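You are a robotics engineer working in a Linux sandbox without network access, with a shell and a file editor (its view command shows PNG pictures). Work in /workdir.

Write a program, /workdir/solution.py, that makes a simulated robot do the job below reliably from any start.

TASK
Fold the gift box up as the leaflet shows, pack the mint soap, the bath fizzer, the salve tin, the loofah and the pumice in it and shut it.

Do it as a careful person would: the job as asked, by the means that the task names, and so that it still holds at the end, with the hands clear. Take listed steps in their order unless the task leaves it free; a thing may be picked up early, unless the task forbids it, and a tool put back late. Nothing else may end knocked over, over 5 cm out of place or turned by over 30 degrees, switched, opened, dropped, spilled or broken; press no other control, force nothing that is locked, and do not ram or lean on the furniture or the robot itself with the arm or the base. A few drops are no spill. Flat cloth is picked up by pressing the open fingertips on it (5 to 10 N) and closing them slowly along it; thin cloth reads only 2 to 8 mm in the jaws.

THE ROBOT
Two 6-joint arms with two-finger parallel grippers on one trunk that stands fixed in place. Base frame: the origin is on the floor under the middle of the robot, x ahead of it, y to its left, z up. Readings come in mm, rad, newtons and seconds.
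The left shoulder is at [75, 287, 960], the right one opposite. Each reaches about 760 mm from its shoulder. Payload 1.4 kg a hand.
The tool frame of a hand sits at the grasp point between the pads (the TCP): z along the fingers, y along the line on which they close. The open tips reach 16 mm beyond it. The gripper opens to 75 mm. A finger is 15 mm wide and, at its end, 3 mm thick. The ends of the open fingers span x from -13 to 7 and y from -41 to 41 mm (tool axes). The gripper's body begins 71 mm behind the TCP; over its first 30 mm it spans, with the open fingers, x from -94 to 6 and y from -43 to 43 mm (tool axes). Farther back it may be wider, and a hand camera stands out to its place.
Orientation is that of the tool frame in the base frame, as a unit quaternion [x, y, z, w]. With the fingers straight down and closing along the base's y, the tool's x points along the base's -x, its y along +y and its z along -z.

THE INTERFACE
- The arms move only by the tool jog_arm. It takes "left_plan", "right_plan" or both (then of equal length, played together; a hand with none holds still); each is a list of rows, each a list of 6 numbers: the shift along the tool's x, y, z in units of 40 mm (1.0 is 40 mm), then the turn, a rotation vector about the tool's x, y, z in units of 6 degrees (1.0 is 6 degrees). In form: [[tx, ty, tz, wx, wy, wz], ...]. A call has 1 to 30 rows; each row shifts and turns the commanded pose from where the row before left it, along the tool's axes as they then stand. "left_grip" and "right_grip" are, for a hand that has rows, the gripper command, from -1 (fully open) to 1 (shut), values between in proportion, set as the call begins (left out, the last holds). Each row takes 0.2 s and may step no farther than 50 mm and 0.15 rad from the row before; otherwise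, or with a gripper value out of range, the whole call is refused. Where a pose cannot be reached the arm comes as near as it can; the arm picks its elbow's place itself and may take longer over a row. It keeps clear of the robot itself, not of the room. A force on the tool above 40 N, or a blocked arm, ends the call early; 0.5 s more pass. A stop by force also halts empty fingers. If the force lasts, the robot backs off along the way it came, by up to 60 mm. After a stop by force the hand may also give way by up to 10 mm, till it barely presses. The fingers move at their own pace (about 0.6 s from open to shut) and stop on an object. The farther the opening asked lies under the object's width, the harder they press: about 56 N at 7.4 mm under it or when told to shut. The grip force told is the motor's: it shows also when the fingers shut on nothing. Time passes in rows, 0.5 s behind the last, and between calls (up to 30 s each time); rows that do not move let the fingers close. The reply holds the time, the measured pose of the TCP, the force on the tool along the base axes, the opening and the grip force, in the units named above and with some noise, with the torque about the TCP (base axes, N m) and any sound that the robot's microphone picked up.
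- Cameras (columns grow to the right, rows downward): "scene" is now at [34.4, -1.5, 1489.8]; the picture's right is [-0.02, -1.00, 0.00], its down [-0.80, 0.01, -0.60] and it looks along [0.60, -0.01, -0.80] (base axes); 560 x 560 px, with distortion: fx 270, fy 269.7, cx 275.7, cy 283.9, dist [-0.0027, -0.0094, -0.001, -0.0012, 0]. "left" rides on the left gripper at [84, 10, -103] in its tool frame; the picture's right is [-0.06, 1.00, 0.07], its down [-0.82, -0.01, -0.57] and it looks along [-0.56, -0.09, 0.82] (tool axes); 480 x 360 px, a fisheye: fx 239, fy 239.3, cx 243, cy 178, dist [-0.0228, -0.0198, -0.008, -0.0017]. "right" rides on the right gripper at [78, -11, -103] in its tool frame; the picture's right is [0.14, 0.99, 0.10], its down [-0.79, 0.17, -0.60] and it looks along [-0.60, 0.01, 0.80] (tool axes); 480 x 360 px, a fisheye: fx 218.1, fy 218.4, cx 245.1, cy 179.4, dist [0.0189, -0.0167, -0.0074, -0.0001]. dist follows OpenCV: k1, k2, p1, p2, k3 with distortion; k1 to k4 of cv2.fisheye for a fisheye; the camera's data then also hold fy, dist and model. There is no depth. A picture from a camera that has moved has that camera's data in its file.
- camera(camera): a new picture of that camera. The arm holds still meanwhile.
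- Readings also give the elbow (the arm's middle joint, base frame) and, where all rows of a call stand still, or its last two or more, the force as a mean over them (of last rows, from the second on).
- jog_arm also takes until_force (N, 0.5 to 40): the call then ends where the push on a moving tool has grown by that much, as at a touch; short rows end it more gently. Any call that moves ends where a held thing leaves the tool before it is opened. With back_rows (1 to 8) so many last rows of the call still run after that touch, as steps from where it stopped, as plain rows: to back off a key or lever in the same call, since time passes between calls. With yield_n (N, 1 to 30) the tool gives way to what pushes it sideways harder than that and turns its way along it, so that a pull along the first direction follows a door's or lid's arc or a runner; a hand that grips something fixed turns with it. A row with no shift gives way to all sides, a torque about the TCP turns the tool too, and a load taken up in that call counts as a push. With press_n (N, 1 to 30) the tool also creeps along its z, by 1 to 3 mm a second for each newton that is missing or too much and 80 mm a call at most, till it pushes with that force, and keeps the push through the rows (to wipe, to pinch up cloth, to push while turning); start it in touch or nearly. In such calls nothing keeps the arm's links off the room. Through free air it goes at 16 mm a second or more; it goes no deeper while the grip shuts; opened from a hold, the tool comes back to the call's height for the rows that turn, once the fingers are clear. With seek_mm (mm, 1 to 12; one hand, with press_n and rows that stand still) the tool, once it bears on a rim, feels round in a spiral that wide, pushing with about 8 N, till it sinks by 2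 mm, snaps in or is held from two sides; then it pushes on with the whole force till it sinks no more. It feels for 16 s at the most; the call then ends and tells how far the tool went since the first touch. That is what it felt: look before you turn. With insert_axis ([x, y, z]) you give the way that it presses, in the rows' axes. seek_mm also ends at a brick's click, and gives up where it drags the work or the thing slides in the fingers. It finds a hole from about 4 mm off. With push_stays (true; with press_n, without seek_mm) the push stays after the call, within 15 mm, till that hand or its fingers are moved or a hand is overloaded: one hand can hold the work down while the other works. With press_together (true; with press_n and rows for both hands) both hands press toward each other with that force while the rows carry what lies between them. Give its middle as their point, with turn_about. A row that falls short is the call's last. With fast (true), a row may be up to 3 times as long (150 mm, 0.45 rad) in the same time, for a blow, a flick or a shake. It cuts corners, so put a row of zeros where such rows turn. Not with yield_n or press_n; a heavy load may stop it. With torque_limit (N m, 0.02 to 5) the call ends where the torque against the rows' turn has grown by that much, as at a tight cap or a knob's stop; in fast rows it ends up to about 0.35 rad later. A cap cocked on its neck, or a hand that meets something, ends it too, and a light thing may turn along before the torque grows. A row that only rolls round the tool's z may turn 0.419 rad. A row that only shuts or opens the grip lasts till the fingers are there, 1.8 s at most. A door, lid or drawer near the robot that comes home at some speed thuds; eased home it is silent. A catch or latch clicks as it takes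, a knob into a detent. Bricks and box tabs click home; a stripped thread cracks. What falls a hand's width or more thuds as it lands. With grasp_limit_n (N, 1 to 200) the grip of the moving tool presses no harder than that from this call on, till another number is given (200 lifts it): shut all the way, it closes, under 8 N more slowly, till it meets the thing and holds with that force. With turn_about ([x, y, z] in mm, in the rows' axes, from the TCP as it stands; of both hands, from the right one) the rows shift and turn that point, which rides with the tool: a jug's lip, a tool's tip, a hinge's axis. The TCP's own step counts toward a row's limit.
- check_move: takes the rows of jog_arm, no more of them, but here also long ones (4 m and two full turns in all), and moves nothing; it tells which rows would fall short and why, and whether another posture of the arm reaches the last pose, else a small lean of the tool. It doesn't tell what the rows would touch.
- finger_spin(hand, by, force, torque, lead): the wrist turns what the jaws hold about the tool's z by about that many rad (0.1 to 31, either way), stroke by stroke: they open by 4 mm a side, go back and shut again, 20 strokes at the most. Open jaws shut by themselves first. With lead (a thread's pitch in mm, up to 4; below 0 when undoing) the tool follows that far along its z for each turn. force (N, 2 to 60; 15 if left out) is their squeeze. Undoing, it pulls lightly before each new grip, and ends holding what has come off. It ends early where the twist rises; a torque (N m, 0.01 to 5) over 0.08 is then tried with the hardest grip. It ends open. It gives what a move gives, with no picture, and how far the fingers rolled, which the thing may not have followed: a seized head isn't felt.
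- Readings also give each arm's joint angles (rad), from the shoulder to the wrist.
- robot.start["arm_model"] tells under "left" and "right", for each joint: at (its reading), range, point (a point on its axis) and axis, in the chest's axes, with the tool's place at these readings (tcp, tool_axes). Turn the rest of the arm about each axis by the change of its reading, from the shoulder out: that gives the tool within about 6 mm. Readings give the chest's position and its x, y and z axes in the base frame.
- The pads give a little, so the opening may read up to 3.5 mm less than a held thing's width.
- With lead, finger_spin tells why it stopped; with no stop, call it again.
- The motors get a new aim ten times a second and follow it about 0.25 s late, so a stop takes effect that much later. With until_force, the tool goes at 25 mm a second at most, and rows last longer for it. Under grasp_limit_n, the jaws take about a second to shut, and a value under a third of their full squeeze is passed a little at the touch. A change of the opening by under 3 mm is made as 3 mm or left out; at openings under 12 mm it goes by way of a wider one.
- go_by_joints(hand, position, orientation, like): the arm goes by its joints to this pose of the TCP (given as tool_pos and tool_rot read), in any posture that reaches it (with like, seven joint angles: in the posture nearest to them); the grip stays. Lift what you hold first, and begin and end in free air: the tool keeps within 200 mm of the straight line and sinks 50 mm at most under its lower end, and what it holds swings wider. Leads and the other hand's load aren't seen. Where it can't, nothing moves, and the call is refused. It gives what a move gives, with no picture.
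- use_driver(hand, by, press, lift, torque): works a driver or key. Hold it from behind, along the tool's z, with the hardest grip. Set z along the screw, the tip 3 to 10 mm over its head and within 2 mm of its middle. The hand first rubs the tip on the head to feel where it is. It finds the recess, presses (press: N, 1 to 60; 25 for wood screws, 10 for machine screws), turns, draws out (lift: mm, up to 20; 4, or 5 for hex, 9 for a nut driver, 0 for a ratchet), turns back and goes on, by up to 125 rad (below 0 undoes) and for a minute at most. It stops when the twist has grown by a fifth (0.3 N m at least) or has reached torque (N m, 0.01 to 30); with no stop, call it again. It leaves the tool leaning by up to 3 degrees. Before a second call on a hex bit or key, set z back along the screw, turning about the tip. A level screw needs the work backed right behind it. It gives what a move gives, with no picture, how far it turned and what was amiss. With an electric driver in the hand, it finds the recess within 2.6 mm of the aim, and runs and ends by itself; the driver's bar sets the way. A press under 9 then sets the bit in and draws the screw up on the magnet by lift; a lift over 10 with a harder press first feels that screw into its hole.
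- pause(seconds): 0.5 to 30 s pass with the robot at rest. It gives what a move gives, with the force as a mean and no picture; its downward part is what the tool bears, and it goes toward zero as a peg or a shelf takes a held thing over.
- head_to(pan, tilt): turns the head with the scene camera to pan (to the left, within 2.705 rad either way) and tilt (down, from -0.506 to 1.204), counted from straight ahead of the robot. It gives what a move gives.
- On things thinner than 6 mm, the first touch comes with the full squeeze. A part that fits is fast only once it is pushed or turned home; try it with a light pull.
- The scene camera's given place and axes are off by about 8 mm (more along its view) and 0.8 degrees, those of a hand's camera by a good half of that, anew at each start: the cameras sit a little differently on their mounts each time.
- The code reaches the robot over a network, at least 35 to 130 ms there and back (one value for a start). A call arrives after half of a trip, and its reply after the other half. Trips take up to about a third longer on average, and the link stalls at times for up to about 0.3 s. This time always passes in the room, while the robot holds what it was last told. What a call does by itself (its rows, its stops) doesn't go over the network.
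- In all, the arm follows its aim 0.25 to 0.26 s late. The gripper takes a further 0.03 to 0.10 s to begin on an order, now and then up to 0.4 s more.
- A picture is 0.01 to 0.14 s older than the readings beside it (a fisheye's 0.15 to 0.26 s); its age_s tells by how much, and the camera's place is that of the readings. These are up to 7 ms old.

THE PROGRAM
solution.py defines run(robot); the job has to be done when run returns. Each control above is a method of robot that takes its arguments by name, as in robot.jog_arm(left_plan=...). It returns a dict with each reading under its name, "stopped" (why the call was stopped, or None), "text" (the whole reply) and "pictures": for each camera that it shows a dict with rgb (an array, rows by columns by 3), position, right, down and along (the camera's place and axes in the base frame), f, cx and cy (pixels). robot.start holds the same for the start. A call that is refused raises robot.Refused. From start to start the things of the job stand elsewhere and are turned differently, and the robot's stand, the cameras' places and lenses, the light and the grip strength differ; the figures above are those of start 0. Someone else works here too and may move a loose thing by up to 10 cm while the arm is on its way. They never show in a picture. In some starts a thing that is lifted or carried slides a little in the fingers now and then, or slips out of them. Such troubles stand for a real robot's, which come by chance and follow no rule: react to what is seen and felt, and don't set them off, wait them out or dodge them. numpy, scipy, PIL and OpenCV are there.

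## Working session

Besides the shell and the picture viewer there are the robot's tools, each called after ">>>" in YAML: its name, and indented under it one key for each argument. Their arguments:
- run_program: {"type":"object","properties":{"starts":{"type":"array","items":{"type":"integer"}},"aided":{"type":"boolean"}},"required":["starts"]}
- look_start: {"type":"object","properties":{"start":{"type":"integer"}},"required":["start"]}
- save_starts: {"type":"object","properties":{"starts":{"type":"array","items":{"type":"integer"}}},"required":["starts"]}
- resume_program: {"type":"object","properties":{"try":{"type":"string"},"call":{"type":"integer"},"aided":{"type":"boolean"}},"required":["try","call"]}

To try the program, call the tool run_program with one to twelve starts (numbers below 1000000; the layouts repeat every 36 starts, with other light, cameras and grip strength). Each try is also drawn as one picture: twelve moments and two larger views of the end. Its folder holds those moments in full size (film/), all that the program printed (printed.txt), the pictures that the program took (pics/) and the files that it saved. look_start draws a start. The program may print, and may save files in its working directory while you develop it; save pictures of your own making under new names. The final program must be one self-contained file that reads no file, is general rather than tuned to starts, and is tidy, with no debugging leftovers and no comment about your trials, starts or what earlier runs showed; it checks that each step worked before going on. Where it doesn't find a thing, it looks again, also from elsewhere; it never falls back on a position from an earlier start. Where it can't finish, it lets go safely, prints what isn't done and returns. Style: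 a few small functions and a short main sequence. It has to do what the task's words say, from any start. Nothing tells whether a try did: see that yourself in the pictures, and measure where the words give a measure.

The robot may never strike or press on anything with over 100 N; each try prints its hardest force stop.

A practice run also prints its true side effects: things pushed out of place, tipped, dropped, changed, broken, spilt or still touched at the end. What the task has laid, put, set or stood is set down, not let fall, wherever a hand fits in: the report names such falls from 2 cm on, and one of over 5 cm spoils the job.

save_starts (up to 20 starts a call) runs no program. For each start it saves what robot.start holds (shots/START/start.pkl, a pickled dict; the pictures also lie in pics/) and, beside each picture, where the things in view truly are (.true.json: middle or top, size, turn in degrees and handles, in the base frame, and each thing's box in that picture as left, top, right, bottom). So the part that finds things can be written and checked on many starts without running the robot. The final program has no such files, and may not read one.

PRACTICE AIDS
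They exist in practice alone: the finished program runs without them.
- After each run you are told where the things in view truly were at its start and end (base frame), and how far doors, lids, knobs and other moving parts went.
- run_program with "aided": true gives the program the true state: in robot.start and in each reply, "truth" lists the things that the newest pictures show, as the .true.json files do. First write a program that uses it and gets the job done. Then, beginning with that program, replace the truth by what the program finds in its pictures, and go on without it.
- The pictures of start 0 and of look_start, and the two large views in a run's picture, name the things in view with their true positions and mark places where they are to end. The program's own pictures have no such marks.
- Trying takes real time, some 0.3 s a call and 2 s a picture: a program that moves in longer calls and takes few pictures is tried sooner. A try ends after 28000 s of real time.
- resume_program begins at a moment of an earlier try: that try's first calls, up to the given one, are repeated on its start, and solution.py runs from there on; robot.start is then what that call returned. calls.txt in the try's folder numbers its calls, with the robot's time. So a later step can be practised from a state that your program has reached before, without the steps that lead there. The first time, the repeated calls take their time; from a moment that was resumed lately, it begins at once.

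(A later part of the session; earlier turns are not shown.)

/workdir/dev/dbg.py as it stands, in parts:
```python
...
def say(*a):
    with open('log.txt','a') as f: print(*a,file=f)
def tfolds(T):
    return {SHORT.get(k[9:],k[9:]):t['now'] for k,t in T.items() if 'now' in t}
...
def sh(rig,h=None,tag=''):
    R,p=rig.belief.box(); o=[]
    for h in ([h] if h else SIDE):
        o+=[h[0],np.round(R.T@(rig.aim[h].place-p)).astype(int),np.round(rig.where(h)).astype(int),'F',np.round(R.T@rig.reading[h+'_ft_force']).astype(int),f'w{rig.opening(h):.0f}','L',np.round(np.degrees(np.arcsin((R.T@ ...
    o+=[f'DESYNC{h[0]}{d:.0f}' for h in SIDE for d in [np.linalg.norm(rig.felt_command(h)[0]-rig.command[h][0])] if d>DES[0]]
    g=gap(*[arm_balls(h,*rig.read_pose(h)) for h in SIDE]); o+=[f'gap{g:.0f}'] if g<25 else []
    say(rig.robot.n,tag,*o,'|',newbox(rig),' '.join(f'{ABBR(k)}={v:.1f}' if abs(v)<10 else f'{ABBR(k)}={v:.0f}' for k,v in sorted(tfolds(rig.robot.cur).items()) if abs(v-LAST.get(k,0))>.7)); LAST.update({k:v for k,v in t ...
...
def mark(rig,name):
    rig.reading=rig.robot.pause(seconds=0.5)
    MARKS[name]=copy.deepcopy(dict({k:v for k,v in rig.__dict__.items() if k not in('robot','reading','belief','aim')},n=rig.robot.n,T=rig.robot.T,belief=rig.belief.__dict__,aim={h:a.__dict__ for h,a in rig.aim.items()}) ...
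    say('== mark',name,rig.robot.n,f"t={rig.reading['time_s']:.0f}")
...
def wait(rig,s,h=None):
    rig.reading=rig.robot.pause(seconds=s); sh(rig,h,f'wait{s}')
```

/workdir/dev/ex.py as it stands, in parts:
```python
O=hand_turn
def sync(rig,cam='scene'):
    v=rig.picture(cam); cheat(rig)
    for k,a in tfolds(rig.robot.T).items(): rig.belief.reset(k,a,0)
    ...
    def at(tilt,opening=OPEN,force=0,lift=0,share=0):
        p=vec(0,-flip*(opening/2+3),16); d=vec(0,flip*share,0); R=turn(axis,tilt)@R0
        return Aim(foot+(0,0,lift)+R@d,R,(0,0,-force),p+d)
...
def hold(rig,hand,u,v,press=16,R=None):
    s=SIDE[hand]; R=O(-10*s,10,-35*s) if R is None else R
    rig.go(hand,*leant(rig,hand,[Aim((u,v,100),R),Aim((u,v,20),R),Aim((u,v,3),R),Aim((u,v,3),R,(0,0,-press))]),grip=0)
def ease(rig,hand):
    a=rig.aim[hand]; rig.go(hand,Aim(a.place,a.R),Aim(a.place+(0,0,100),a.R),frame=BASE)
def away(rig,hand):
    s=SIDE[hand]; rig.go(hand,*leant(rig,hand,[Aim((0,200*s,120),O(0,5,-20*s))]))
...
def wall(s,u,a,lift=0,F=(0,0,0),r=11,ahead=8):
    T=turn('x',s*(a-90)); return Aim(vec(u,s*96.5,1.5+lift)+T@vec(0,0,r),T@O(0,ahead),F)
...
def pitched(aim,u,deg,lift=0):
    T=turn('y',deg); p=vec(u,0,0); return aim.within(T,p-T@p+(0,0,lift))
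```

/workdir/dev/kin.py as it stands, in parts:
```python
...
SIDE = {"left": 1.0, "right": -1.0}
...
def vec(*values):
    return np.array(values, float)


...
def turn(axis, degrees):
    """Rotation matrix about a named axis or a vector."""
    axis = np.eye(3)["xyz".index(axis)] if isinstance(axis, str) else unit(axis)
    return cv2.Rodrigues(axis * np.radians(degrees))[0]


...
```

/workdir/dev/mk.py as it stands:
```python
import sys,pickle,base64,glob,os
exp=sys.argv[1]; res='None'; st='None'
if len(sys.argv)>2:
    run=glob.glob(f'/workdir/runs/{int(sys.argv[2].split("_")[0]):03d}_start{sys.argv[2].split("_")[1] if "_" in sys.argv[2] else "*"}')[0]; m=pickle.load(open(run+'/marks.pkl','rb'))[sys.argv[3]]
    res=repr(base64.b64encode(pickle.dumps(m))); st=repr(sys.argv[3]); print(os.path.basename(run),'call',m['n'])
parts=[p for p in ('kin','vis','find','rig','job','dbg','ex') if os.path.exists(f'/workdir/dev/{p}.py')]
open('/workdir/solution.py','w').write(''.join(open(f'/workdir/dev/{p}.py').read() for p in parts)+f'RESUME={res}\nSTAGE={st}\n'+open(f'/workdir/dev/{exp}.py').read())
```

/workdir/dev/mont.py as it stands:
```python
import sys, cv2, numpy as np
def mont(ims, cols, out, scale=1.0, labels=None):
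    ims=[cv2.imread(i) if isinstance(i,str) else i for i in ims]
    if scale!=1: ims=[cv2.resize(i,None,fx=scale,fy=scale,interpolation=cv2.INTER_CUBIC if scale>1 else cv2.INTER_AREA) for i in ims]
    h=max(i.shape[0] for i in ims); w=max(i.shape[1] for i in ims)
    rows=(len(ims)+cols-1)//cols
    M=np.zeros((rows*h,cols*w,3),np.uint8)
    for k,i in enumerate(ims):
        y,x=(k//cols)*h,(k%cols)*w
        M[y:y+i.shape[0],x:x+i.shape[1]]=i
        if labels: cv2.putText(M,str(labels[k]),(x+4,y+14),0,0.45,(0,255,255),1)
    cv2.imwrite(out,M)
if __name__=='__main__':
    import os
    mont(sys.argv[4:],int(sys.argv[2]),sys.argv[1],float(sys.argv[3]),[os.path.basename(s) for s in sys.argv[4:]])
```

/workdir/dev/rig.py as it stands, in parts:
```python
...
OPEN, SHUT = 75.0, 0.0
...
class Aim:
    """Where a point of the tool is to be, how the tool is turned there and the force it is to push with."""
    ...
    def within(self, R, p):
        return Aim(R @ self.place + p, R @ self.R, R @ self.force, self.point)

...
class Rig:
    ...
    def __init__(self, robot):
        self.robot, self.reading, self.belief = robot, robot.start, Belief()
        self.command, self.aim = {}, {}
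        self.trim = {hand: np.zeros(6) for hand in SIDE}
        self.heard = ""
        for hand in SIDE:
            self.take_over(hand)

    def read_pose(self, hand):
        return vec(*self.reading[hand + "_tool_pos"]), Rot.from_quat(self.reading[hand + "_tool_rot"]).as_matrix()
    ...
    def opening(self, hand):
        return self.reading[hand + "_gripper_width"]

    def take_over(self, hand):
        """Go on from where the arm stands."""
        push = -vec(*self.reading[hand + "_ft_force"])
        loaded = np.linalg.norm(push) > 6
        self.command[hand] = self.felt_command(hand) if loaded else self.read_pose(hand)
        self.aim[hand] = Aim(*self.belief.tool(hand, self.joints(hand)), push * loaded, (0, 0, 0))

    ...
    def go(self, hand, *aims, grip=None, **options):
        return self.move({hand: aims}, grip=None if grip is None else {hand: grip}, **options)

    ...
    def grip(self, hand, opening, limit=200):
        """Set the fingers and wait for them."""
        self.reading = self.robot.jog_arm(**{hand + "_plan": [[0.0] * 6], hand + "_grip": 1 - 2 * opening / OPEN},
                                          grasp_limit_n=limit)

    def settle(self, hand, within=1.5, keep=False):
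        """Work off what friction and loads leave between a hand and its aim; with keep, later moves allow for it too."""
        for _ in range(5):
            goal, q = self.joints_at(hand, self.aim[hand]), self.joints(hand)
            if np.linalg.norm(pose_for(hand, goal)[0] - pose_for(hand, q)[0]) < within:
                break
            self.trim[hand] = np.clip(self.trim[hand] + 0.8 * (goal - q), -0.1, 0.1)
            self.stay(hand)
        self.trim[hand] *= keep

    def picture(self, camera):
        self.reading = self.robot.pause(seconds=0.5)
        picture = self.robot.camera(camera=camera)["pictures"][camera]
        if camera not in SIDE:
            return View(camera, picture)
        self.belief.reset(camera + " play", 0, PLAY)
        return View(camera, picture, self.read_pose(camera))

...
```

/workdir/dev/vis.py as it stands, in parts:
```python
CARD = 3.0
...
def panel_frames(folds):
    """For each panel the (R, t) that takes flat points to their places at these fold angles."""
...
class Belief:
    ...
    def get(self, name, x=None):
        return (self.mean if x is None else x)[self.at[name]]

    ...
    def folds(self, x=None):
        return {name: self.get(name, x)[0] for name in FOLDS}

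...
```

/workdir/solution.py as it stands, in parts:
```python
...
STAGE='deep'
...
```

```bash
cd /workdir && cat >> dev/ex.py <<'E'
def on(panel,aim,**folds): return aim.within(*panel_frames({k.replace('_',' '):v for k,v in folds.items()})[panel])
def wing(rig,hand,b,l1,ln):
    s=SIDE[hand]; n=hand+' wing'
    W=lambda b,l,a:on(n,Aim((238,s*122,1.5),turn('y',90)@O(-90*s,22),point=(0,0,0)),**{'back':b,'lid':l,n:a})
    def H(b,ln,lift=0,back=0,F=0):
        c,sn=np.cos(np.radians(b)),np.sin(np.radians(b))
        return Aim((76.5+175*c+back,s*122,175*sn+lift),turn('y',-ln)@O(-90*s,22),(-F,0,0),point=(0,s*37.5,-10))
    rig.go(hand,H(b,ln,60,15),H(b,ln,0,15),grip=OPEN)
    rig.go(hand,H(b+5,ln,F=2),H((b+90)/2,ln/2,F=2),H(85,5,F=1.5),speed=100)
    rig.go(hand,W(92,5,0),grip=14); rig.grip(hand,0,30); sh(rig,hand)
    for part in ((30,60),(90,120),(140,160)): rig.go(hand,*[W(92,5+(l1-5)*min(1,a/120),a) for a in part])
    wait(rig,10,hand); rig.picture('scene'); sh(rig,hand)
    rig.go(hand,W(92,l1,125),W(92,5,95)); rig.grip(hand,14); rig.go(hand,W(75,0,95))
    rig.go(hand,W(70,0,95).within(np.eye(3),vec(0,s*10,70))); rig.picture('scene'); sh(rig,hand)
E
cat > dev/e10.py <<'E'
def main(rig):
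    h='left'; DES[0]=40
    if STAGE=='roll':
        G=lambda r=18,lift=0:wall(1,10,90,ahead=38,r=r,lift=lift)
        sync(rig,'scene'); rig.go(h,G(100),grip=36); rig.go(h,G()); rig.grip(h,0)
        rig.go(h,G(lift=3)); z=rig.belief.get('box')[2]; rig.belief.mean[rig.belief.at['box']]=[350,160,z,20]
        rig.go(h,G(lift=3)); rig.picture('scene'); sh(rig,h)
        rig.go(h,pitched(G(),76.5,30,1),pitched(G(),76.5,62,1)); wait(rig,5,h); rig.picture('scene'); sh(rig,h)
        rig.go(h,pitched(G(),76.5,30,1),G()); rig.grip(h,30); rig.go(h,G(100))
        away(rig,h); sync(rig,'scene'); sh(rig,h)
        mark(rig,'back')
    hold(rig,'right',-25,-15,14,O(-20,15,35))
    wing(rig,'left',tfolds(rig.robot.T)['back'],0,0)
    away(rig,'left'); ease(rig,'right'); away(rig,'right'); sync(rig,'scene')
    mark(rig,'lwing')
E
python3 dev/mk.py e10 55_27 roll
```

```text
055_start27 call 235
```

>>> resume_program:
  try: "055_start27"
  call: 235
  aided: true

```text
start 27: the program ran to its end; ended at 464 s after 43 calls; force stops 0; side effects: none; picture: runs/056_start27/film.png
truly, at the start (base frame, mm): gift box middle [368.0, 120.0, 733.0], turned -84.0 degrees; mint soap middle [384.0, -274.0, 752.0], turned 57.0 degrees; gift box inside top [370.0, 121.0, 735.0], turned -84.0 degrees; bath fizzer middle [412.0, -210.0, 752.0], turned -143.0 degrees; salve tin middle [305.0, -267.0, 752.0], turned -82.0 degrees; loofah middle [333.0, -169.0, 753.0]; pumice middle [378.0, -97.0, 753.0], turned 0.0 degrees; gift box front wall middle [267.0, 110.0, 733.0], turned to -0.0 degrees (shut 90.0, open 0.0); gift box wall top middle [240.0, 107.0, 733.0], turned to -0.0 degrees (shut 90.0, open 0.0); gift box inner wall middle [212.0, 104.0,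 733.0], turned to -0.0 degrees (shut 90.0, open 0.0); treats board middle [362.0, -198.0, 736.0], turned 159.0 degrees; gift box right front ear middle [279.0, -11.0, 733.0], turned to -0.0 degrees (shut 90.0, open 0.0); gift box right side middle [381.0, 0.0, 733.0], turned to 0.0 degrees (shut 90.0, open 0.0); gift box left front ear middle [253.0, 230.0, 733.0], turned to -0.0 degrees (shut 90.0, open 0.0); gift box left side middle [355.0, 241.0, 733.0], turned to 0.0 degrees (shut 90.0, open 0.0); gift box back wall middle [469.0, 131.0, 733.0], turned to -0.0 degrees (shut 90.0, open 0.0)
truly, at the end (base frame, mm): gift box middle [349.0, 156.0, 733.0], turned -57.0 degrees; mint soap middle [384.0, -274.0, 752.0], turned 57.0 degrees; gift box inside top [351.0, 157.0, 735.0], turned -57.0 degrees; bath fizzer middle [412.0, -210.0, 752.0], turned -143.0 degrees; salve tin middle [305.0, -267.0, 752.0], turned -82.0 degrees; loofah middle [333.0, -169.0, 753.0]; pumice middle [378.0, -97.0, 753.0], turned 0.0 degrees; gift box left side middle [297.0, 237.0, 758.0], turned to 91.5 degrees (shut 90.0, open 0.0); gift box right side middle [401.0, 75.0, 758.0], turned to 90.1 degrees (shut 90.0, open 0.0); gift box left lid wing middle [438.0, 327.0, 819.0], turned to 78.6 degrees (shut 90.0, open 0.0); gift box left back ear middle [375.0, 254.0, 757.0], turned to 87.5 degrees (shut 90.0, open 0.0); gift box right back ear middle [449.0, 138.0, 758.0], turned to 87.6 degrees (shut 90.0, open 0.0); gift box right lid wing middle [559.0, 159.0, 804.0], turned to 0.5 degrees (shut 90.0, open 0.0); gift box wall top middle [287.0, 116.0, 782.0], turned to 89.6 degrees (shut 90.0, open 0.0); gift box back wall middle [431.0, 209.0, 747.0], turned to 32.5 degrees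 (shut 90.0, open 0.0); treats board middle [362.0, -198.0, 736.0], turned 159.0 degrees
truly, parts that move: gift box front wall turns from 90 (shut) to 0 (open) degrees: -0 at the start, -0 to 90.5 on the way, 89.4 at the end; gift box wall top turns from 90 (shut) to 0 (open) degrees: -0 at the start, -0 to 97.5 on the way, 89.6 at the end; gift box inner wall turns from 90 (shut) to 0 (open) degrees: -0 at the start, -0 to 109.3 on the way, 89.6 at the end; gift box right front ear turns from 90 (shut) to 0 (open) degrees: -0 at the start, -0 to 90 on the way, 89.6 at the end; gift box right side turns from 90 (shut) to 0 (open) degrees: 0 at the start, 0 to 90.1 on the way, 90.1 at the end; gift box left front ear turns from 90 (shut) to 0 (open) degrees: -0 at the start, -0 to -0 on the way, -0 at the end; gift box left side turns from 90 (shut) to 0 (open) degrees: 0 at the start, 0 to 91.6 on the way, 91.5 at the end; gift box back wall turns from 90 (shut) to 0 (open) degrees: -0 at the start, -0.7 to 83.2 on the way, 32.5 at the end
```

```bash
cd /workdir && dev/L
```

```text
238 l [10 96 102] [11 93 103] F [1 1 4] w36 L [38 0] | [2 -2 -1] -0.6 front=89 inner=90 lbe=87 ls=90 rbe=87 rfe=90 rs=90 top=89
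239 l [10 96 20] [10 94 21] F [0 0 1] w36 L [38 0] | 
241 l [10 96 22] [9 94 20] F [0 0 -1] w2 L [38 0] | [-1 -6 0] -0.6 
242 l [10 97 22] [12 91 22] F [2 -2 -2] w2 L [36 3] | [10 -10 2] 5.0 tilt1 back=1.1
244 l [10 97 22] [11 91 22] F [1 0 -1] w2 L [36 3] | 
245 l [62 97 69] [65 96 72] F [-5 2 1] w2 L [-23 1] | [50 -5 70] 1.0 tilt60 back=56 lbe=88 ls=92
246 wait5 l [62 97 69] [65 96 72] F [-2 1 1] w2 L [-23 1] | 
248 l [62 97 69] [65 96 72] F [-1 0 3] w2 L [-23 1] | 
249 l [10 97 20] [13 94 21] F [0 1 2] w2 L [36 4] | [12 -6 2] 5.0 tilt2 back=24 lbe=87
251 l [10 97 102] [9 96 98] F [-2 2 -2] w30 L [35 4] | [11 -7 -1] 5.0 back=23
252 l [0 200 120] [-2 198 119] F [-5 -3 -1] w30 L [5 -20] | 
254 l [10 205 120] [9 203 119] F [-1 -1 0] w30 L [3 -20] | [1 -2 -1] -0.6 
== mark back 255 t=417
256 r [-25 -15 3] [-28 -19 4] F [1 1 22] w0 L [25 24] | 
257 l [253 122 68] [254 120 71] F [0 -1 1] w75 L [0 -22] | 
258 l [92 122 174] [101 121 178] F [5 1 2] w75 L [7 -22] | [-1 -2 0] 0.4 back=77 lw=0.8 rbe=89
259 l [61 122 162] [78 119 169] F [1 1 2] w14 L [10 -22] | [0 -1 -1] 0.4 back=83
260 l [61 122 162] [68 118 168] F [0 1 3] w2 L [8 -23] | [0 -2 -1] -0.6 back=79 flap=-25 lw=-0.2
261 l [40 107 161] [50 106 167] F [1 4 3] w2 L [26 -11] | back=82 flap=-19 lw=58
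262 l [44 76 162] [60 83 169] F [3 3 3] w2 L [25 13] | [-1 -1 -1] 0.4 flap=-20 lw=117 lid=6.4
263 l [60 63 163] [57 95 169] F [-1 11 1] w7 L [11 29] gap-0 | [-15 7 0] 9.4 flap=-19 lw=131 lid=3.8
264 wait10 l [60 63 163] [57 94 168] F [1 7 -1] w7 L [11 29] gap-0 | [-16 5 0] 9.4 flap=-17 lw=132
266 l [60 63 163] [57 94 168] F [0 6 -1] w7 L [11 29] gap-0 | back=77
267 l [31 89 158] [44 103 167] F [2 5 4] w3 L [32 7] | [-12 3 -1] 7.4 back=74 flap=-10 lw=92 lid=13
269 l [89 89 165] [87 87 166] F [-4 2 -1] w14 L [7 2] | back=32 lw=79 lid=4.3 rbe=88
270 l [103 99 234] [101 97 233] F [-6 2 -3] w14 L [2 2] | 
272 l [103 99 234] [102 97 233] F [-2 0 -1] w14 L [3 2] | 
273 l [0 200 120] [0 198 119] F [3 0 1] w14 L [5 -20] | 
274 r [-25 -15 103] [-27 -19 98] F [1 -1 -2] w0 L [25 25] | 
275 r [0 -200 120] [-2 -200 122] F [-6 0 0] w0 L [5 21] | 
== mark lwing 278 t=464
```

```bash
cd /workdir && ls runs/056_start27/pics runs/056_start27/film; cat > dev/P <<'E'
#!/usr/bin/env python3
import cv2,glob,sys,os
sys.path.insert(0,'/workdir/dev')
from mont import mont
run=sorted(glob.glob('/workdir/runs/*'))[-1] if sys.argv[1]=='-' else glob.glob(f'/workdir/runs/*{sys.argv[1]}*')[-1]
f=sorted(glob.glob(run+'/pics/*.png')); ix=[int(a) for a in sys.argv[2:]]
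if not ix: print([(i,os.path.basename(x)[:-4]) for i,x in enumerate(f)]); sys.exit()
im=[cv2.imread(f[i]) for i in ix]
mont([cv2.resize(i[170:350,160:400],(480,360),interpolation=cv2.INTER_CUBIC) if i.shape[0]==560 else i for i in im],min(3,len(ix)) if len(ix)!=4 else 2,'/tmp/a.png',1,[os.path.basename(f[i]) for i in ix])
E
chmod +x dev/P; dev/P -
```

```text
runs/056_start27/film:
00_364s.png
01_383s.png
02_391s.png
03_400s.png
04_409s.png
05_416s.png
06_416s.png
07_448s.png
08_449s.png
09_456s.png
10_463s.png
11_464s.png

runs/056_start27/pics:
286_scene.json
286_scene.png
293_scene.json
293_scene.png
297_scene.json
297_scene.png
303_scene.json
303_scene.png
316_scene.json
316_scene.png
322_scene.json
322_scene.png
327_scene.json
327_scene.png
[(0, '286_scene'), (1, '293_scene'), (2, '297_scene'), (3, '303_scene'), (4, '316_scene'), (5, '322_scene'), (6, '327_scene')]
```

```bash
cd /workdir && dev/P - 2 4 5 6
```

```text
(no output)
```

View /tmp/a.png

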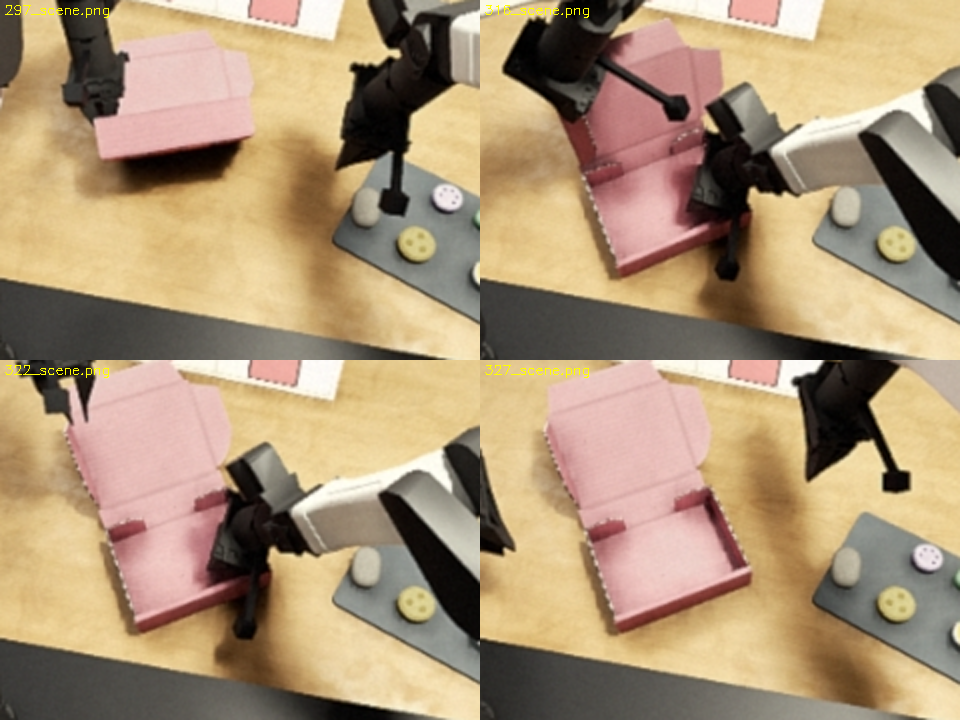

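```bash
cd /workdir
cat >> dev/ex.py <<'E'
def stroke(rig,hand,hinge,out,width,th,flip=1,press=24,top=170):
    out=vec(*out,0); axis=np.cross(out,(0,0,1)); sin=lambda a:np.sin(np.radians(a))
    R0=np.array([np.cross(flip*out,(0,0,-1)),flip*out,(0,0,-1)]).T
    D=min(width+5,(70 if th<6 else 66)-width*sin(90-th)); foot=vec(*hinge,CARD)-out*(D+3)
    def at(tilt,opening=OPEN,force=0,lift=0,share=0):
        p=vec(0,-flip*(opening/2+3),16); d=vec(0,flip*share,0); R=turn(axis,tilt)@R0
        return Aim(foot+(0,0,lift)+R@d,R,(0,0,-force),p+d)
    sh0=12 if th<6 else 0; say('stroke',th,'D',D)
    rig.go(hand,at(-2.3,lift=70),grip=OPEN); sync(rig,hand)
    VERB[0]=0; rig.go(hand,at(-2.3,lift=6+width*sin(th))); rig.settle(hand,1.5); VERB[0]=1
    rig.go(hand,at(-2.3),at(-2.3,force=press,share=sh0),speed=60)
    if th<25:
        rig.go(hand,at(-2.3,70,press,share=sh0),grip=58,grasp_limit_n=17)
        rig.go(hand,at(18,66,press))
        rig.go(hand,at(52,50,press),grip=25,grasp_limit_n=12); wait(rig,2,hand); tilt=52
    else:
        tilt=40; o=lambda t,a:D*sin(a)/sin(a-t)+3
        rig.go(hand,at(20,62,press),at(tilt,50,press),grip=50,grasp_limit_n=12)
        rig.go(hand,at(tilt,o(tilt,140),press,share=5),grip=o(tilt,140))
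        if D>width:
            tilt=15; w=D-.72*width+3
            rig.go(hand,at(tilt,w,press,share=w),grip=w); wait(rig,10,hand)
    rig.go(hand,at(tilt,rig.opening(hand),8)); VERB[0]=0
    rig.go(hand,at(35,OPEN,6),grip=OPEN,speed=40); VERB[0]=1; rig.go(hand,at(0,OPEN,3),at(0),at(0,lift=70))
def carry(rig,x,y,h,u=10):
    G=lambda r=18,lift=0:wall(1,u,90,ahead=5,r=r,lift=lift); hand='left'
    rig.go(hand,G(100),grip=36); rig.go(hand,G()); rig.grip(hand,0)
    rig.go(hand,G(lift=3)); z=rig.belief.get('box')[2]; rig.belief.mean[rig.belief.at['box']]=[x,y,z,h]
    rig.go(hand,G(lift=3),G()); rig.grip(hand,30); rig.go(hand,G(100)); sync(rig,hand)
E
cat > dev/e11.py <<'E'
def main(rig):
    h='left'; DES[0]=60
    if STAGE=='roll':
        VERB[0]=0; sync(rig,'scene'); carry(rig,255,260,0,50); VERB[0]=1
        mark(rig,'near')
    for n,hinge,out,w,flip in (('left wing',(205,91.5),(0,1),40.8,1),('right wing',(205,-91.5),(0,-1),40.8,-1),('flap',(268.5,0),(1,0),40.5,1)):
        for k in range(3):
            th=tfolds(rig.robot.T).get(n,0)
            if th>90: break
            stroke(rig,h,hinge,out,w,th,flip)
        mark(rig,n)
E
python3 dev/mk.py e11 55_27 roll
```

```text
055_start27 call 235
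```

>>> resume_program:
  try: "055_start27"
  call: 235
  aided: true

```text
start 27: the program ran to its end; ended at 571 s after 138 calls; force stops 0; side effects: none; picture: runs/057_start27/film.png
truly, at the start (base frame, mm): gift box middle [368.0, 120.0, 733.0], turned -84.0 degrees; mint soap middle [384.0, -274.0, 752.0], turned 57.0 degrees; gift box inside top [370.0, 121.0, 735.0], turned -84.0 degrees; bath fizzer middle [412.0, -210.0, 752.0], turned -143.0 degrees; salve tin middle [305.0, -267.0, 752.0], turned -82.0 degrees; loofah middle [333.0, -169.0, 753.0]; pumice middle [378.0, -97.0, 753.0], turned 0.0 degrees; gift box front wall middle [267.0, 110.0, 733.0], turned to -0.0 degrees (shut 90.0, open 0.0); gift box wall top middle [240.0, 107.0, 733.0], turned to -0.0 degrees (shut 90.0, open 0.0); gift box inner wall middle [212.0, 104.0, 733.0], turned to -0.0 degrees (shut 90.0, open 0.0); treats board middle [362.0, -198.0, 736.0], turned 159.0 degrees; gift box right front ear middle [279.0, -11.0, 733.0], turned to -0.0 degrees (shut 90.0, open 0.0); gift box right side middle [381.0, 0.0, 733.0], turned to 0.0 degrees (shut 90.0, open 0.0); gift box left front ear middle [253.0, 230.0, 733.0], turned to -0.0 degrees (shut 90.0, open 0.0); gift box left side middle [355.0, 241.0, 733.0], turned to 0.0 degrees (shut 90.0, open 0.0); gift box back wall middle [469.0, 131.0, 733.0], turned to -0.0 degrees (shut 90.0, open 0.0)
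truly, at the end (base frame, mm): gift box middle [240.0, 246.0, 733.0], turned -95.0 degrees; mint soap middle [384.0, -274.0, 752.0], turned 57.0 degrees; gift box inside top [242.0, 246.0, 735.0], turned -95.0 degrees; bath fizzer middle [412.0, -210.0, 752.0], turned -143.0 degrees; salve tin middle [305.0, -267.0, 752.0], turned -82.0 degrees; loofah middle [333.0, -169.0, 753.0]; pumice middle [378.0, -97.0, 753.0], turned 0.0 degrees; gift box lid flap middle [515.0, 220.0, 752.0], turned to 68.7 degrees (shut 90.0, open 0.0); gift box lid middle [436.0, 228.0, 733.0], turned to 0.0 degrees (shut 90.0, open 0.0); gift box left lid wing middle [448.0, 325.0, 751.0], turned to 71.4 degrees (shut 90.0, open 0.0); gift box right lid wing middle [429.0, 120.0, 743.0], turned to 31.4 degrees (shut 90.0, open 0.0); gift box back wall middle [341.0, 236.0, 733.0], turned to -0.0 degrees (shut 90.0, open 0.0); gift box left back ear middle [344.0, 319.0, 758.0], turned to 31.1 degrees (shut 90.0, open 0.0); treats board middle [362.0, -198.0, 736.0], turned 159.0 degrees; gift box right back ear middle [308.0, 170.0, 758.0], turned to 86.8 degrees (shut 90.0, open 0.0); gift box right side middle [231.0, 150.0, 758.0], turned to 90.1 degrees (shut 90.0, open 0.0)
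truly, parts that move: gift box front wall turns from 90 (shut) to 0 (open) degrees: -0 at the start, -0 to 89.4 on the way, 89.4 at the end; gift box wall top turns from 90 (shut) to 0 (open) degrees: -0 at the start, -0 to 89.4 on the way, 89.3 at the end; gift box inner wall turns from 90 (shut) to 0 (open) degrees: -0 at the start, -0 to 89.8 on the way, 89.8 at the end; gift box right front ear turns from 90 (shut) to 0 (open) degrees: -0 at the start, -0 to -0 on the way, -0 at the end; gift box right side turns from 90 (shut) to 0 (open) degrees: 0 at the start, 0 to 90.1 on the way, 90.1 at the end; gift box left front ear turns from 90 (shut) to 0 (open) degrees: -0 at the start, -0 to 89.6 on the way, 89.6 at the end; gift box left side turns from 90 (shut) to 0 (open) degrees: 0 at the start, 0 to 90.5 on the way, 90.3 at the end; gift box back wall turns from 90 (shut) to 0 (open) degrees: -0 at the start, -0.1 to 0.4 on the way, -0 at the end
```

```bash
cd /workdir && dev/L
```

```text
== mark near 247 t=404
stroke 0.2 D 29.200248567562156
248 l [205 59 73] [205 59 74] F [-5 1 1] w75 L [0 -2] | [2 -2 -1] -0.6 lbe=30 ls=90 rbe=87
253 l [205 71 3] [204 72 1] F [3 1 23] w75 L [0 -2] | 
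254 l [205 71 3] [204 73 1] F [1 0 22] w70 L [0 -2] | 
255 l [205 59 3] [204 61 1] F [2 1 23] w62 L [0 18] | lw=34
256 l [205 59 3] [204 57 -6] F [0 -1 23] w35 L [0 51] | lw=16
257 wait2 l [205 59 3] [204 54 -9] F [0 1 21] w26 L [0 50] | 
258 l [205 59 3] [205 60 2] F [0 2 7] w23 L [0 52] | 
260 l [205 59 73] [204 57 69] F [1 0 -3] w75 L [0 0] | 
stroke 16.0 D 26.780522805716593
261 l [205 62 73] [206 59 73] F [1 0 0] w75 L [0 -2] | 
267 l [205 62 3] [205 62 1] F [0 0 24] w75 L [0 -2] | 
268 l [205 62 3] [205 61 2] F [1 0 24] w67 L [0 -2] | [1 -1 -1] -0.6 
269 l [205 62 3] [205 58 0] F [-1 0 22] w60 L [0 17] | lw=50
270 l [205 62 3] [205 64 -1] F [1 2 19] w43 L [0 52] | lw=88
271 wait2 l [205 62 3] [205 68 -2] F [1 4 20] w43 L [0 53] | lw=81
 !! 272 stopped stopped in row 3 (left hand): the held thing left the tool; the commanded pose is now the measured one
272 l [203 73 40] [203 73 40] F [-5 2 2] w26 L [0 55] | [-4 -10 -1] -4.6 lw=43
274 l [205 62 73] [204 60 64] F [-5 -1 -1] w75 L [1 -1] | [-5 -10 -1] -4.6 
stroke 43.3 D 36.30687148758581
275 l [205 52 73] [205 50 66] F [-1 0 -2] w75 L [1 -4] | 
281 l [205 52 3] [209 50 1] F [0 -1 26] w75 L [1 -2] | [2 -2 -1] -0.6 
282 l [205 52 3] [209 45 0] F [2 -1 24] w50 L [1 38] | lw=102
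283 l [205 56 6] [209 52 5] F [3 1 26] w34 L [0 37] | lw=125
284 l [205 52 3] [210 46 2] F [3 -2 9] w27 L [1 38] | lw=137
286 l [205 52 73] [205 47 64] F [-5 0 -1] w75 L [1 -1] | lw=71
== mark left wing 287 t=458
stroke 0.5 D 29.201553538981813
288 l [205 -59 73] [208 -65 72] F [-1 1 0] w75 L [2 0] | rs=90
295 l [205 -71 3] [208 -76 2] F [0 1 25] w75 L [1 1] | [1 -2 -1] -0.6 
296 l [205 -71 3] [208 -76 2] F [0 0 24] w68 L [1 2] | [3 -3 -1] -0.6 
297 l [205 -59 3] [208 -60 1] F [1 3 26] w58 L [1 -18] | rw=9.5
298 l [205 -59 3] [208 -55 -9] F [-1 2 22] w25 L [1 -51] | 
299 wait2 l [205 -59 3] [208 -56 -9] F [0 3 22] w25 L [1 -51] | 
300 l [205 -59 3] [209 -65 5] F [-5 1 6] w26 L [1 -52] | 
302 l [205 -59 73] [206 -62 68] F [2 -1 -2] w75 L [1 -2] | 
stroke 9.5 D 25.75954745728096
303 l [205 -63 73] [208 -68 74] F [-8 3 0] w75 L [2 0] DESYNCl64 | 
309 l [205 -63 3] [208 -69 2] F [-2 2 23] w75 L [1 1] | [1 -2 -1] -0.6 
310 l [205 -63 3] [208 -67 3] F [2 2 24] w64 L [1 1] | 
311 l [205 -63 3] [208 -65 1] F [0 2 24] w59 L [1 -18] | rw=42
312 l [205 -63 3] [208 -62 -7] F [2 2 22] w29 L [1 -51] | rw=32
313 wait2 l [205 -63 3] [208 -61 -9] F [1 3 22] w25 L [1 -51] | 
314 l [205 -63 3] [209 -67 4] F [-3 0 10] w26 L [1 -52] | 
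316 l [205 -63 73] [206 -68 68] F [-3 1 -1] w75 L [1 -2] | 
stroke 32.2 D 31.475318821995394
317 l [205 -57 73] [207 -61 71] F [-1 0 0] w75 L [1 0] | 
324 l [205 -57 3] [211 -64 2] F [2 0 25] w75 L [2 0] | 
325 l [205 -57 3] [211 -60 1] F [2 2 25] w50 L [1 -41] | rw=31
326 l [205 -61 6] [211 -68 6] F [-1 1 25] w32 L [1 -40] | 
327 l [205 -57 3] [211 -60 1] F [2 2 9] w24 L [2 -41] | [2 -3 -1] -0.6 
329 l [205 -57 73] [206 -60 68] F [3 -1 -1] w75 L [1 -1] | 
== mark right wing 330 t=513
stroke 0.1 D 29.50006168501185
331 l [236 0 73] [236 -6 67] F [7 -2 0] w75 L [-1 -2] | 
337 l [248 0 3] [249 -5 1] F [2 2 25] w75 L [-2 -1] | [1 -2 -1] -0.6 
338 l [248 0 3] [248 -5 1] F [-4 1 24] w68 L [-2 -1] | [2 -2 -1] -0.6 
339 l [236 0 3] [237 -5 0] F [-2 1 24] w60 L [18 -1] | flap=33
340 l [236 0 3] [230 -5 -11] F [-2 2 24] w40 L [50 0] | flap=15
341 wait2 l [236 0 3] [226 -6 -14] F [-1 1 22] w25 L [50 -1] | 
342 l [236 0 3] [241 -5 4] F [1 1 7] w26 L [53 0] | 
344 l [236 0 73] [238 -3 68] F [2 -1 -2] w75 L [1 -1] | 
stroke 15.4 D 26.95413612851854
345 l [239 0 73] [241 -6 72] F [-9 1 -1] w75 L [-1 -2] DESYNCl71 | 
353 l [239 0 3] [241 -8 1] F [-4 1 24] w75 L [-2 -2] | [1 -2 -1] -0.6 
354 l [239 0 3] [238 -8 2] F [-4 1 25] w62 L [-2 -2] | [2 -2 -1] -0.6 
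355 l [239 0 3] [233 -8 -2] F [-1 -1 26] w58 L [17 -2] | flap=47
356 l [239 0 3] [235 -7 -8] F [3 1 20] w41 L [52 0] | [1 -2 -1] -0.6 flap=88
357 wait2 l [239 0 3] [236 -9 -8] F [2 2 20] w41 L [52 -1] | 
 !! 358 stopped stopped in row 4 (left hand): the held thing left the tool; the commanded pose is now the measured one
358 l [252 -5 40] [252 -5 40] F [-2 0 -2] w27 L [56 0] | [-15 -3 -1] -0.6 flap=47
360 l [239 0 73] [233 -2 62] F [-5 0 0] w75 L [-2 0] | [-16 -3 -1] -0.6 flap=46
stroke 46.2 D 37.96820145824853
361 l [228 0 73] [223 -2 63] F [9 -1 -1] w75 L [-4 0] DESYNCl62 | 
367 l [228 0 3] [223 -4 3] F [-5 0 27] w74 L [-3 -1] | [1 -2 -1] -0.6 
368 l [228 0 3] [216 -3 -6] F [2 0 22] w49 L [37 -1] | [2 -2 -1] -0.6 flap=100
369 l [231 0 6] [224 -4 0] F [-2 0 26] w37 L [38 -1] | flap=119
370 l [228 0 3] [223 -2 0] F [-4 0 12] w27 L [39 -1] | flap=132
372 l [228 0 73] [223 1 64] F [6 -4 -2] w75 L [-2 0] | flap=69
== mark flap 373 t=571
```

```bash
cd /workdir && python3 - <<'E'
import re
s=open('dev/ex.py').read()
s=s.replace("""        rig.go(hand,at(18,66,press))
        rig.go(hand,at(52,50,press),grip=25,grasp_limit_n=12); wait(rig,2,hand); tilt=52
""","""        rig.go(hand,at(20,62,press)); tilt=20
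        if th>=6: rig.go(hand,at(48,46,press),grip=35,grasp_limit_n=12); tilt=48
        wait(rig,1,hand)
""")
s=s.replace("""    rig.go(hand,at(tilt,rig.opening(hand),8)); VERB[0]=0
    rig.go(hand,at(35,OPEN,6),grip=OPEN,speed=40)""","""    VERB[0]=0
    rig.go(hand,at(min(tilt+15,35),OPEN,8),grip=OPEN,speed=80)""")
s=s.replace("rig.go(hand,at(-2.3,lift=70),grip=OPEN); sync(rig,hand)\n    VERB[0]=0;","VERB[0]=0; rig.go(hand,at(-2.3,lift=70),grip=OPEN); sync(rig,hand)\n    VERB[0]=0;")
open('dev/ex.py','w').write(s)
s=open('dev/rig.py').read()
s=s.replace('''        self.heard = ""
''','''        self.heard, self.astray = "", set()
''')
s=s.replace('''                    self.take_over(hand)
                return False''','''                    self.take_over(hand)
                    self.astray.add(hand)
                return False''')
s=s.replace('''        for _ in range(5):
            goal, q''','''        self.resync(hand)
        for _ in range(5):
            goal, q''')
s=s.replace('''    def settle(''','''    def resync(self, hand):
        """After a stop, in free air: make sure that the robot's commanded pose is the one on record."""
        if hand in self.astray:
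            self.astray.discard(hand)
            p, R = self.command[hand]
            self.reading = self.robot.go_by_joints(hand=hand, position=p.tolist(), orientation=Rot.from_matrix(R).as_quat().tolist(),
                                                   like=self.reading[hand + "_joint angles"])

    def settle(''')
open('dev/rig.py','w').write(s)
s=open('dev/e11.py').read()
s=s.replace("carry(rig,255,260,0,50)","carry(rig,255,260,0,10)").replace("range(3)","range(5)")
open('dev/e11.py','w').write(s)
E
python3 dev/mk.py e11 55_27 roll
```

```text
055_start27 call 235
```

>>> resume_program:
  try: "055_start27"
  call: 235
  aided: true

```text
start 27: the program ran to its end; ended at 649 s after 196 calls; force stops 0; side effects: none; picture: runs/058_start27/film.png
truly, at the start (base frame, mm): gift box middle [368.0, 120.0, 733.0], turned -84.0 degrees; mint soap middle [384.0, -274.0, 752.0], turned 57.0 degrees; gift box inside top [370.0, 121.0, 735.0], turned -84.0 degrees; bath fizzer middle [412.0, -210.0, 752.0], turned -143.0 degrees; salve tin middle [305.0, -267.0, 752.0], turned -82.0 degrees; loofah middle [333.0, -169.0, 753.0]; pumice middle [378.0, -97.0, 753.0], turned 0.0 degrees; gift box front wall middle [267.0, 110.0, 733.0], turned to -0.0 degrees (shut 90.0, open 0.0); gift box wall top middle [240.0, 107.0, 733.0], turned to -0.0 degrees (shut 90.0, open 0.0); gift box inner wall middle [212.0, 104.0, 733.0], turned to -0.0 degrees (shut 90.0, open 0.0); treats board middle [362.0, -198.0, 736.0], turned 159.0 degrees; gift box right front ear middle [279.0, -11.0, 733.0], turned to -0.0 degrees (shut 90.0, open 0.0); gift box right side middle [381.0, 0.0, 733.0], turned to 0.0 degrees (shut 90.0, open 0.0); gift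 box left front ear middle [253.0, 230.0, 733.0], turned to -0.0 degrees (shut 90.0, open 0.0); gift box left side middle [355.0, 241.0, 733.0], turned to 0.0 degrees (shut 90.0, open 0.0); gift box back wall middle [469.0, 131.0, 733.0], turned to -0.0 degrees (shut 90.0, open 0.0)
truly, at the end (base frame, mm): gift box middle [263.0, 253.0, 733.0], turned -90.0 degrees; mint soap middle [384.0, -274.0, 752.0], turned 57.0 degrees; gift box inside top [264.0, 253.0, 735.0], turned -90.0 degrees; bath fizzer middle [412.0, -210.0, 752.0], turned -143.0 degrees; salve tin middle [305.0, -267.0, 752.0], turned -82.0 degrees; loofah middle [333.0, -169.0, 753.0]; pumice middle [378.0, -97.0, 753.0], turned 0.0 degrees; gift box lid flap middle [528.0, 253.0, 753.0], turned to 98.7 degrees (shut 90.0, open 0.0); gift box lid middle [460.0, 253.0, 733.0], turned to -0.0 degrees (shut 90.0, open 0.0); gift box left lid wing middle [463.0, 341.0, 752.0], turned to 101.6 degrees (shut 90.0, open 0.0); gift box right lid wing middle [463.0, 147.0, 746.0], turned to 41.1 degrees (shut 90.0, open 0.0); gift box back wall middle [364.0, 253.0, 733.0], turned to -0.0 degrees (shut 90.0, open 0.0); treats board middle [362.0, -198.0, 736.0], turned 159.0 degrees; gift box right back ear middle [337.0, 184.0, 758.0], turned to 86.7 degrees (shut 90.0, open 0.0); gift box left back ear middle [338.0, 322.0, 758.0], turned to 86.0 degrees (shut 90.0, open 0.0); gift box right side middle [262.0, 157.0, 758.0], turned to 90.1 degrees (shut 90.0, open 0.0)
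truly, parts that move: gift box front wall turns from 90 (shut) to 0 (open) degrees: -0 at the start, -0 to 89.4 on the way, 89.4 at the end; gift box wall top turns from 90 (shut) to 0 (open) degrees: -0 at the start, -0 to 89.4 on the way, 89.4 at the end; gift box inner wall turns from 90 (shut) to 0 (open) degrees: -0 at the start, -0 to 89.8 on the way, 89.8 at the end; gift box right front ear turns from 90 (shut) to 0 (open) degrees: -0 at the start, -0 to -0 on the way, -0 at the end; gift box right side turns from 90 (shut) to 0 (open) degrees: 0 at the start, 0 to 90.1 on the way, 90.1 at the end; gift box left front ear turns from 90 (shut) to 0 (open) degrees: -0 at the start, -0 to -0 on the way, -0 at the end; gift box left side turns from 90 (shut) to 0 (open) degrees: 0 at the start, 0 to 90.2 on the way, 90.2 at the end; gift box back wall turns from 90 (shut) to 0 (open) degrees: -0 at the start, -0.1 to 5.3 on the way, -0 at the end
```

```bash
cd /workdir && dev/L
```

```text
== mark near 247 t=403
stroke 0.9 D 29.20503339474825
257 l [205 71 3] [206 71 1] F [-4 0 23] w75 L [0 -2] | [1 -2 -1] -0.6 lbe=87 ls=90 lw=0.9 rbe=87
258 l [205 71 3] [206 72 1] F [5 1 24] w69 L [0 -2] | [2 -1 -1] -0.6 
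259 l [205 59 3] [206 61 1] F [-3 1 24] w61 L [0 20] | [1 -2 -1] -0.6 lw=38
260 wait1 l [205 59 3] [206 62 1] F [-1 1 23] w60 L [0 20] | 
262 l [205 59 73] [204 59 69] F [3 -1 0] w75 L [0 1] | [2 -3 -1] -1.6 lw=16
stroke 15.6 D 26.70296727465555
268 l [205 62 3] [206 62 1] F [0 0 26] w75 L [0 -2] | [2 -2 -1] -0.6 
269 l [205 62 3] [206 62 1] F [-4 -1 22] w70 L [0 -2] | [2 -1 -1] -0.6 
270 l [205 62 3] [206 62 1] F [-1 0 21] w61 L [0 20] | [1 -1 -1] -0.6 lw=50
271 l [205 62 3] [206 64 0] F [2 2 21] w47 L [0 48] | [2 -2 -1] -0.6 lw=84
272 wait1 l [205 62 3] [206 74 -2] F [3 5 19] w40 L [0 50] | [0 -5 -1] -1.6 lw=64
274 l [205 62 73] [204 62 69] F [0 -1 -2] w75 L [0 1] | [-1 -7 -1] -2.6 lw=40
stroke 40.0 D 34.7453867207457
282 l [205 54 3] [206 54 1] F [2 1 25] w75 L [0 -2] | [2 -2 -1] -0.6 
283 l [205 54 3] [206 54 2] F [-2 -2 29] w53 L [0 40] | lw=88
284 l [205 58 6] [207 63 8] F [6 1 24] w39 L [0 40] | lw=109
286 l [205 54 73] [204 53 68] F [-5 0 0] w75 L [0 1] | [1 -2 -1] -0.6 lw=55
stroke 54.9 D 42.539785716634235
294 l [205 46 3] [205 46 2] F [0 -1 22] w75 L [0 -2] | [2 -2 -1] -0.6 
295 l [205 46 3] [206 41 0] F [-4 1 24] w49 L [0 39] | lw=109
296 l [205 50 6] [206 48 5] F [4 -1 23] w37 L [0 39] | lw=126
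297 l [205 62 7] [206 60 6] F [3 0 23] w16 L [0 15] | lw=171
298 wait10 l [205 62 7] [206 59 5] F [0 0 23] w16 L [0 15] | 
300 l [205 46 73] [205 44 69] F [4 0 -1] w75 L [0 0] | lw=102
== mark left wing 301 t=477
stroke 0.5 D 29.201553538981813
308 l [205 -71 3] [203 -77 2] F [-3 2 22] w75 L [-1 1] | rs=90
309 l [205 -71 3] [204 -77 2] F [1 0 24] w67 L [0 2] | [2 -4 -1] -0.6 
310 l [205 -59 3] [204 -65 2] F [4 0 22] w60 L [0 -20] | rw=36
311 wait1 l [205 -59 3] [204 -66 1] F [0 -1 23] w60 L [0 -20] | 
313 l [205 -59 73] [204 -61 69] F [-2 1 -1] w75 L [0 0] | [2 -2 -1] 0.4 rw=14
stroke 14.5 D 26.499576272573208
322 l [205 -62 3] [206 -67 2] F [1 1 26] w75 L [0 1] | [1 -2 -1] -0.6 
323 l [205 -62 3] [206 -67 2] F [4 1 24] w67 L [0 2] | [2 -4 -1] -1.6 
324 l [205 -62 3] [206 -64 1] F [0 0 22] w60 L [0 -20] | rw=48
325 l [205 -62 3] [206 -70 1] F [4 -5 18] w46 L [0 -49] | rw=81
326 wait1 l [205 -62 3] [206 -78 -3] F [-3 -5 21] w36 L [0 -50] | [-3 -2 -1] 0.4 rw=59
328 l [205 -62 73] [203 -69 67] F [3 -1 -1] w75 L [0 0] | [-3 0 -1] 1.4 rw=38
stroke 38.5 D 34.069587200421516
334 l [205 -54 3] [205 -60 2] F [4 -1 23] w75 L [0 1] | [1 -2 -1] -0.6 
335 l [205 -54 3] [205 -56 0] F [3 2 23] w49 L [0 -39] | rw=40
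336 l [205 -58 6] [206 -62 6] F [3 -1 25] w35 L [0 -39] | 
338 l [205 -54 73] [204 -57 67] F [-1 1 -2] w75 L [0 0] | 
stroke 40.5 D 34.975436603518745
346 l [205 -54 3] [206 -58 2] F [-2 1 23] w75 L [0 1] | 
347 l [205 -54 3] [205 -58 2] F [3 -4 20] w54 L [0 -40] | rw=81
348 l [205 -57 6] [206 -77 12] F [1 -4 24] w49 L [0 -43] | rw=74
350 l [205 -54 73] [203 -59 68] F [0 0 -2] w75 L [0 0] | [0 0 -1] -0.6 rw=41
stroke 41.1 D 35.25461359409318
357 l [205 -53 3] [205 -56 2] F [-4 2 24] w75 L [0 1] | [1 -2 -1] -0.6 
358 l [205 -53 3] [206 -57 2] F [3 1 23] w54 L [0 -40] | [0 -1 -1] 0.4 rw=73
359 l [205 -57 6] [206 -71 10] F [-2 -2 24] w46 L [0 -42] | [-2 2 -1] 1.4 rw=62
361 l [205 -53 73] [204 -58 68] F [4 -2 -1] w75 L [0 0] | rw=41
== mark right wing 362 t=553
stroke 0.2 D 29.50024673985949
372 l [248 0 3] [248 -4 1] F [-7 0 22] w74 L [-2 0] | [1 -2 -1] -0.6 
373 l [248 0 3] [249 -5 1] F [5 -1 22] w68 L [-2 -1] | [3 -2 -1] -0.6 
374 l [236 0 3] [231 -4 -1] F [0 0 23] w59 L [19 -1] | flap=8.9
375 wait1 l [236 0 3] [231 -4 -1] F [1 0 23] w59 L [19 -1] | 
377 l [236 0 73] [237 0 68] F [-2 1 -1] w75 L [0 1] | 
stroke 8.9 D 25.98762543633974
384 l [240 0 3] [241 -4 1] F [-5 1 23] w75 L [-2 0] | [2 -2 -1] -0.6 
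385 l [240 0 3] [240 -4 2] F [-5 1 23] w64 L [-2 0] | [3 -2 -1] -0.6 
386 l [240 0 3] [235 -4 -2] F [0 -1 24] w60 L [19 -1] | flap=46
387 l [240 0 3] [241 -4 -3] F [5 2 18] w45 L [48 -1] | flap=77
388 wait1 l [240 0 3] [240 -5 -6] F [4 1 18] w37 L [47 -2] | [-12 -2 -1] -0.6 flap=56 lbe=86
390 l [240 0 73] [240 0 69] F [-1 1 -1] w75 L [0 1] | [-18 -1 -1] -0.6 flap=37
stroke 37.0 D 33.65526184308464
397 l [232 0 3] [233 -2 2] F [-9 1 24] w75 L [-2 0] | [2 -2 -1] -0.6 
398 l [232 0 3] [229 -4 -3] F [2 0 22] w50 L [39 -1] | [3 -2 -1] -0.6 flap=84
399 l [236 0 6] [247 -5 9] F [5 2 18] w45 L [42 -2] | flap=83
401 l [232 0 73] [232 -1 69] F [-7 2 0] w75 L [0 1] | [0 -2 -1] -0.6 flap=42
stroke 41.8 D 35.80822201284408
410 l [230 0 3] [231 -3 1] F [-2 0 24] w75 L [-2 0] | [2 -2 -1] -0.6 
411 l [230 0 3] [227 -3 -2] F [1 1 20] w50 L [39 -1] | [2 -3 -1] -0.6 flap=88
412 l [234 0 6] [237 -3 4] F [1 1 20] w38 L [40 -1] | flap=106
414 l [230 0 73] [231 -1 68] F [-1 1 0] w75 L [0 1] | [1 -2 -1] -0.6 flap=53
stroke 53.4 D 41.85289256389256
424 l [224 0 3] [225 -3 2] F [-2 0 24] w75 L [-2 -1] | [2 -2 -1] -0.6 
425 l [224 0 3] [218 -2 -3] F [2 -3 23] w50 L [38 -1] | [2 -3 -1] -0.6 flap=101
426 l [227 0 6] [222 -3 -2] F [2 0 23] w34 L [38 -1] | flap=123
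427 l [239 0 7] [236 -1 3] F [-1 0 23] w17 L [14 0] | flap=165
428 wait10 l [239 0 7] [236 -2 3] F [-1 0 23] w17 L [15 0] | 
430 l [224 0 73] [223 -1 69] F [2 0 -1] w75 L [0 0] | flap=99
== mark flap 431 t=649
```

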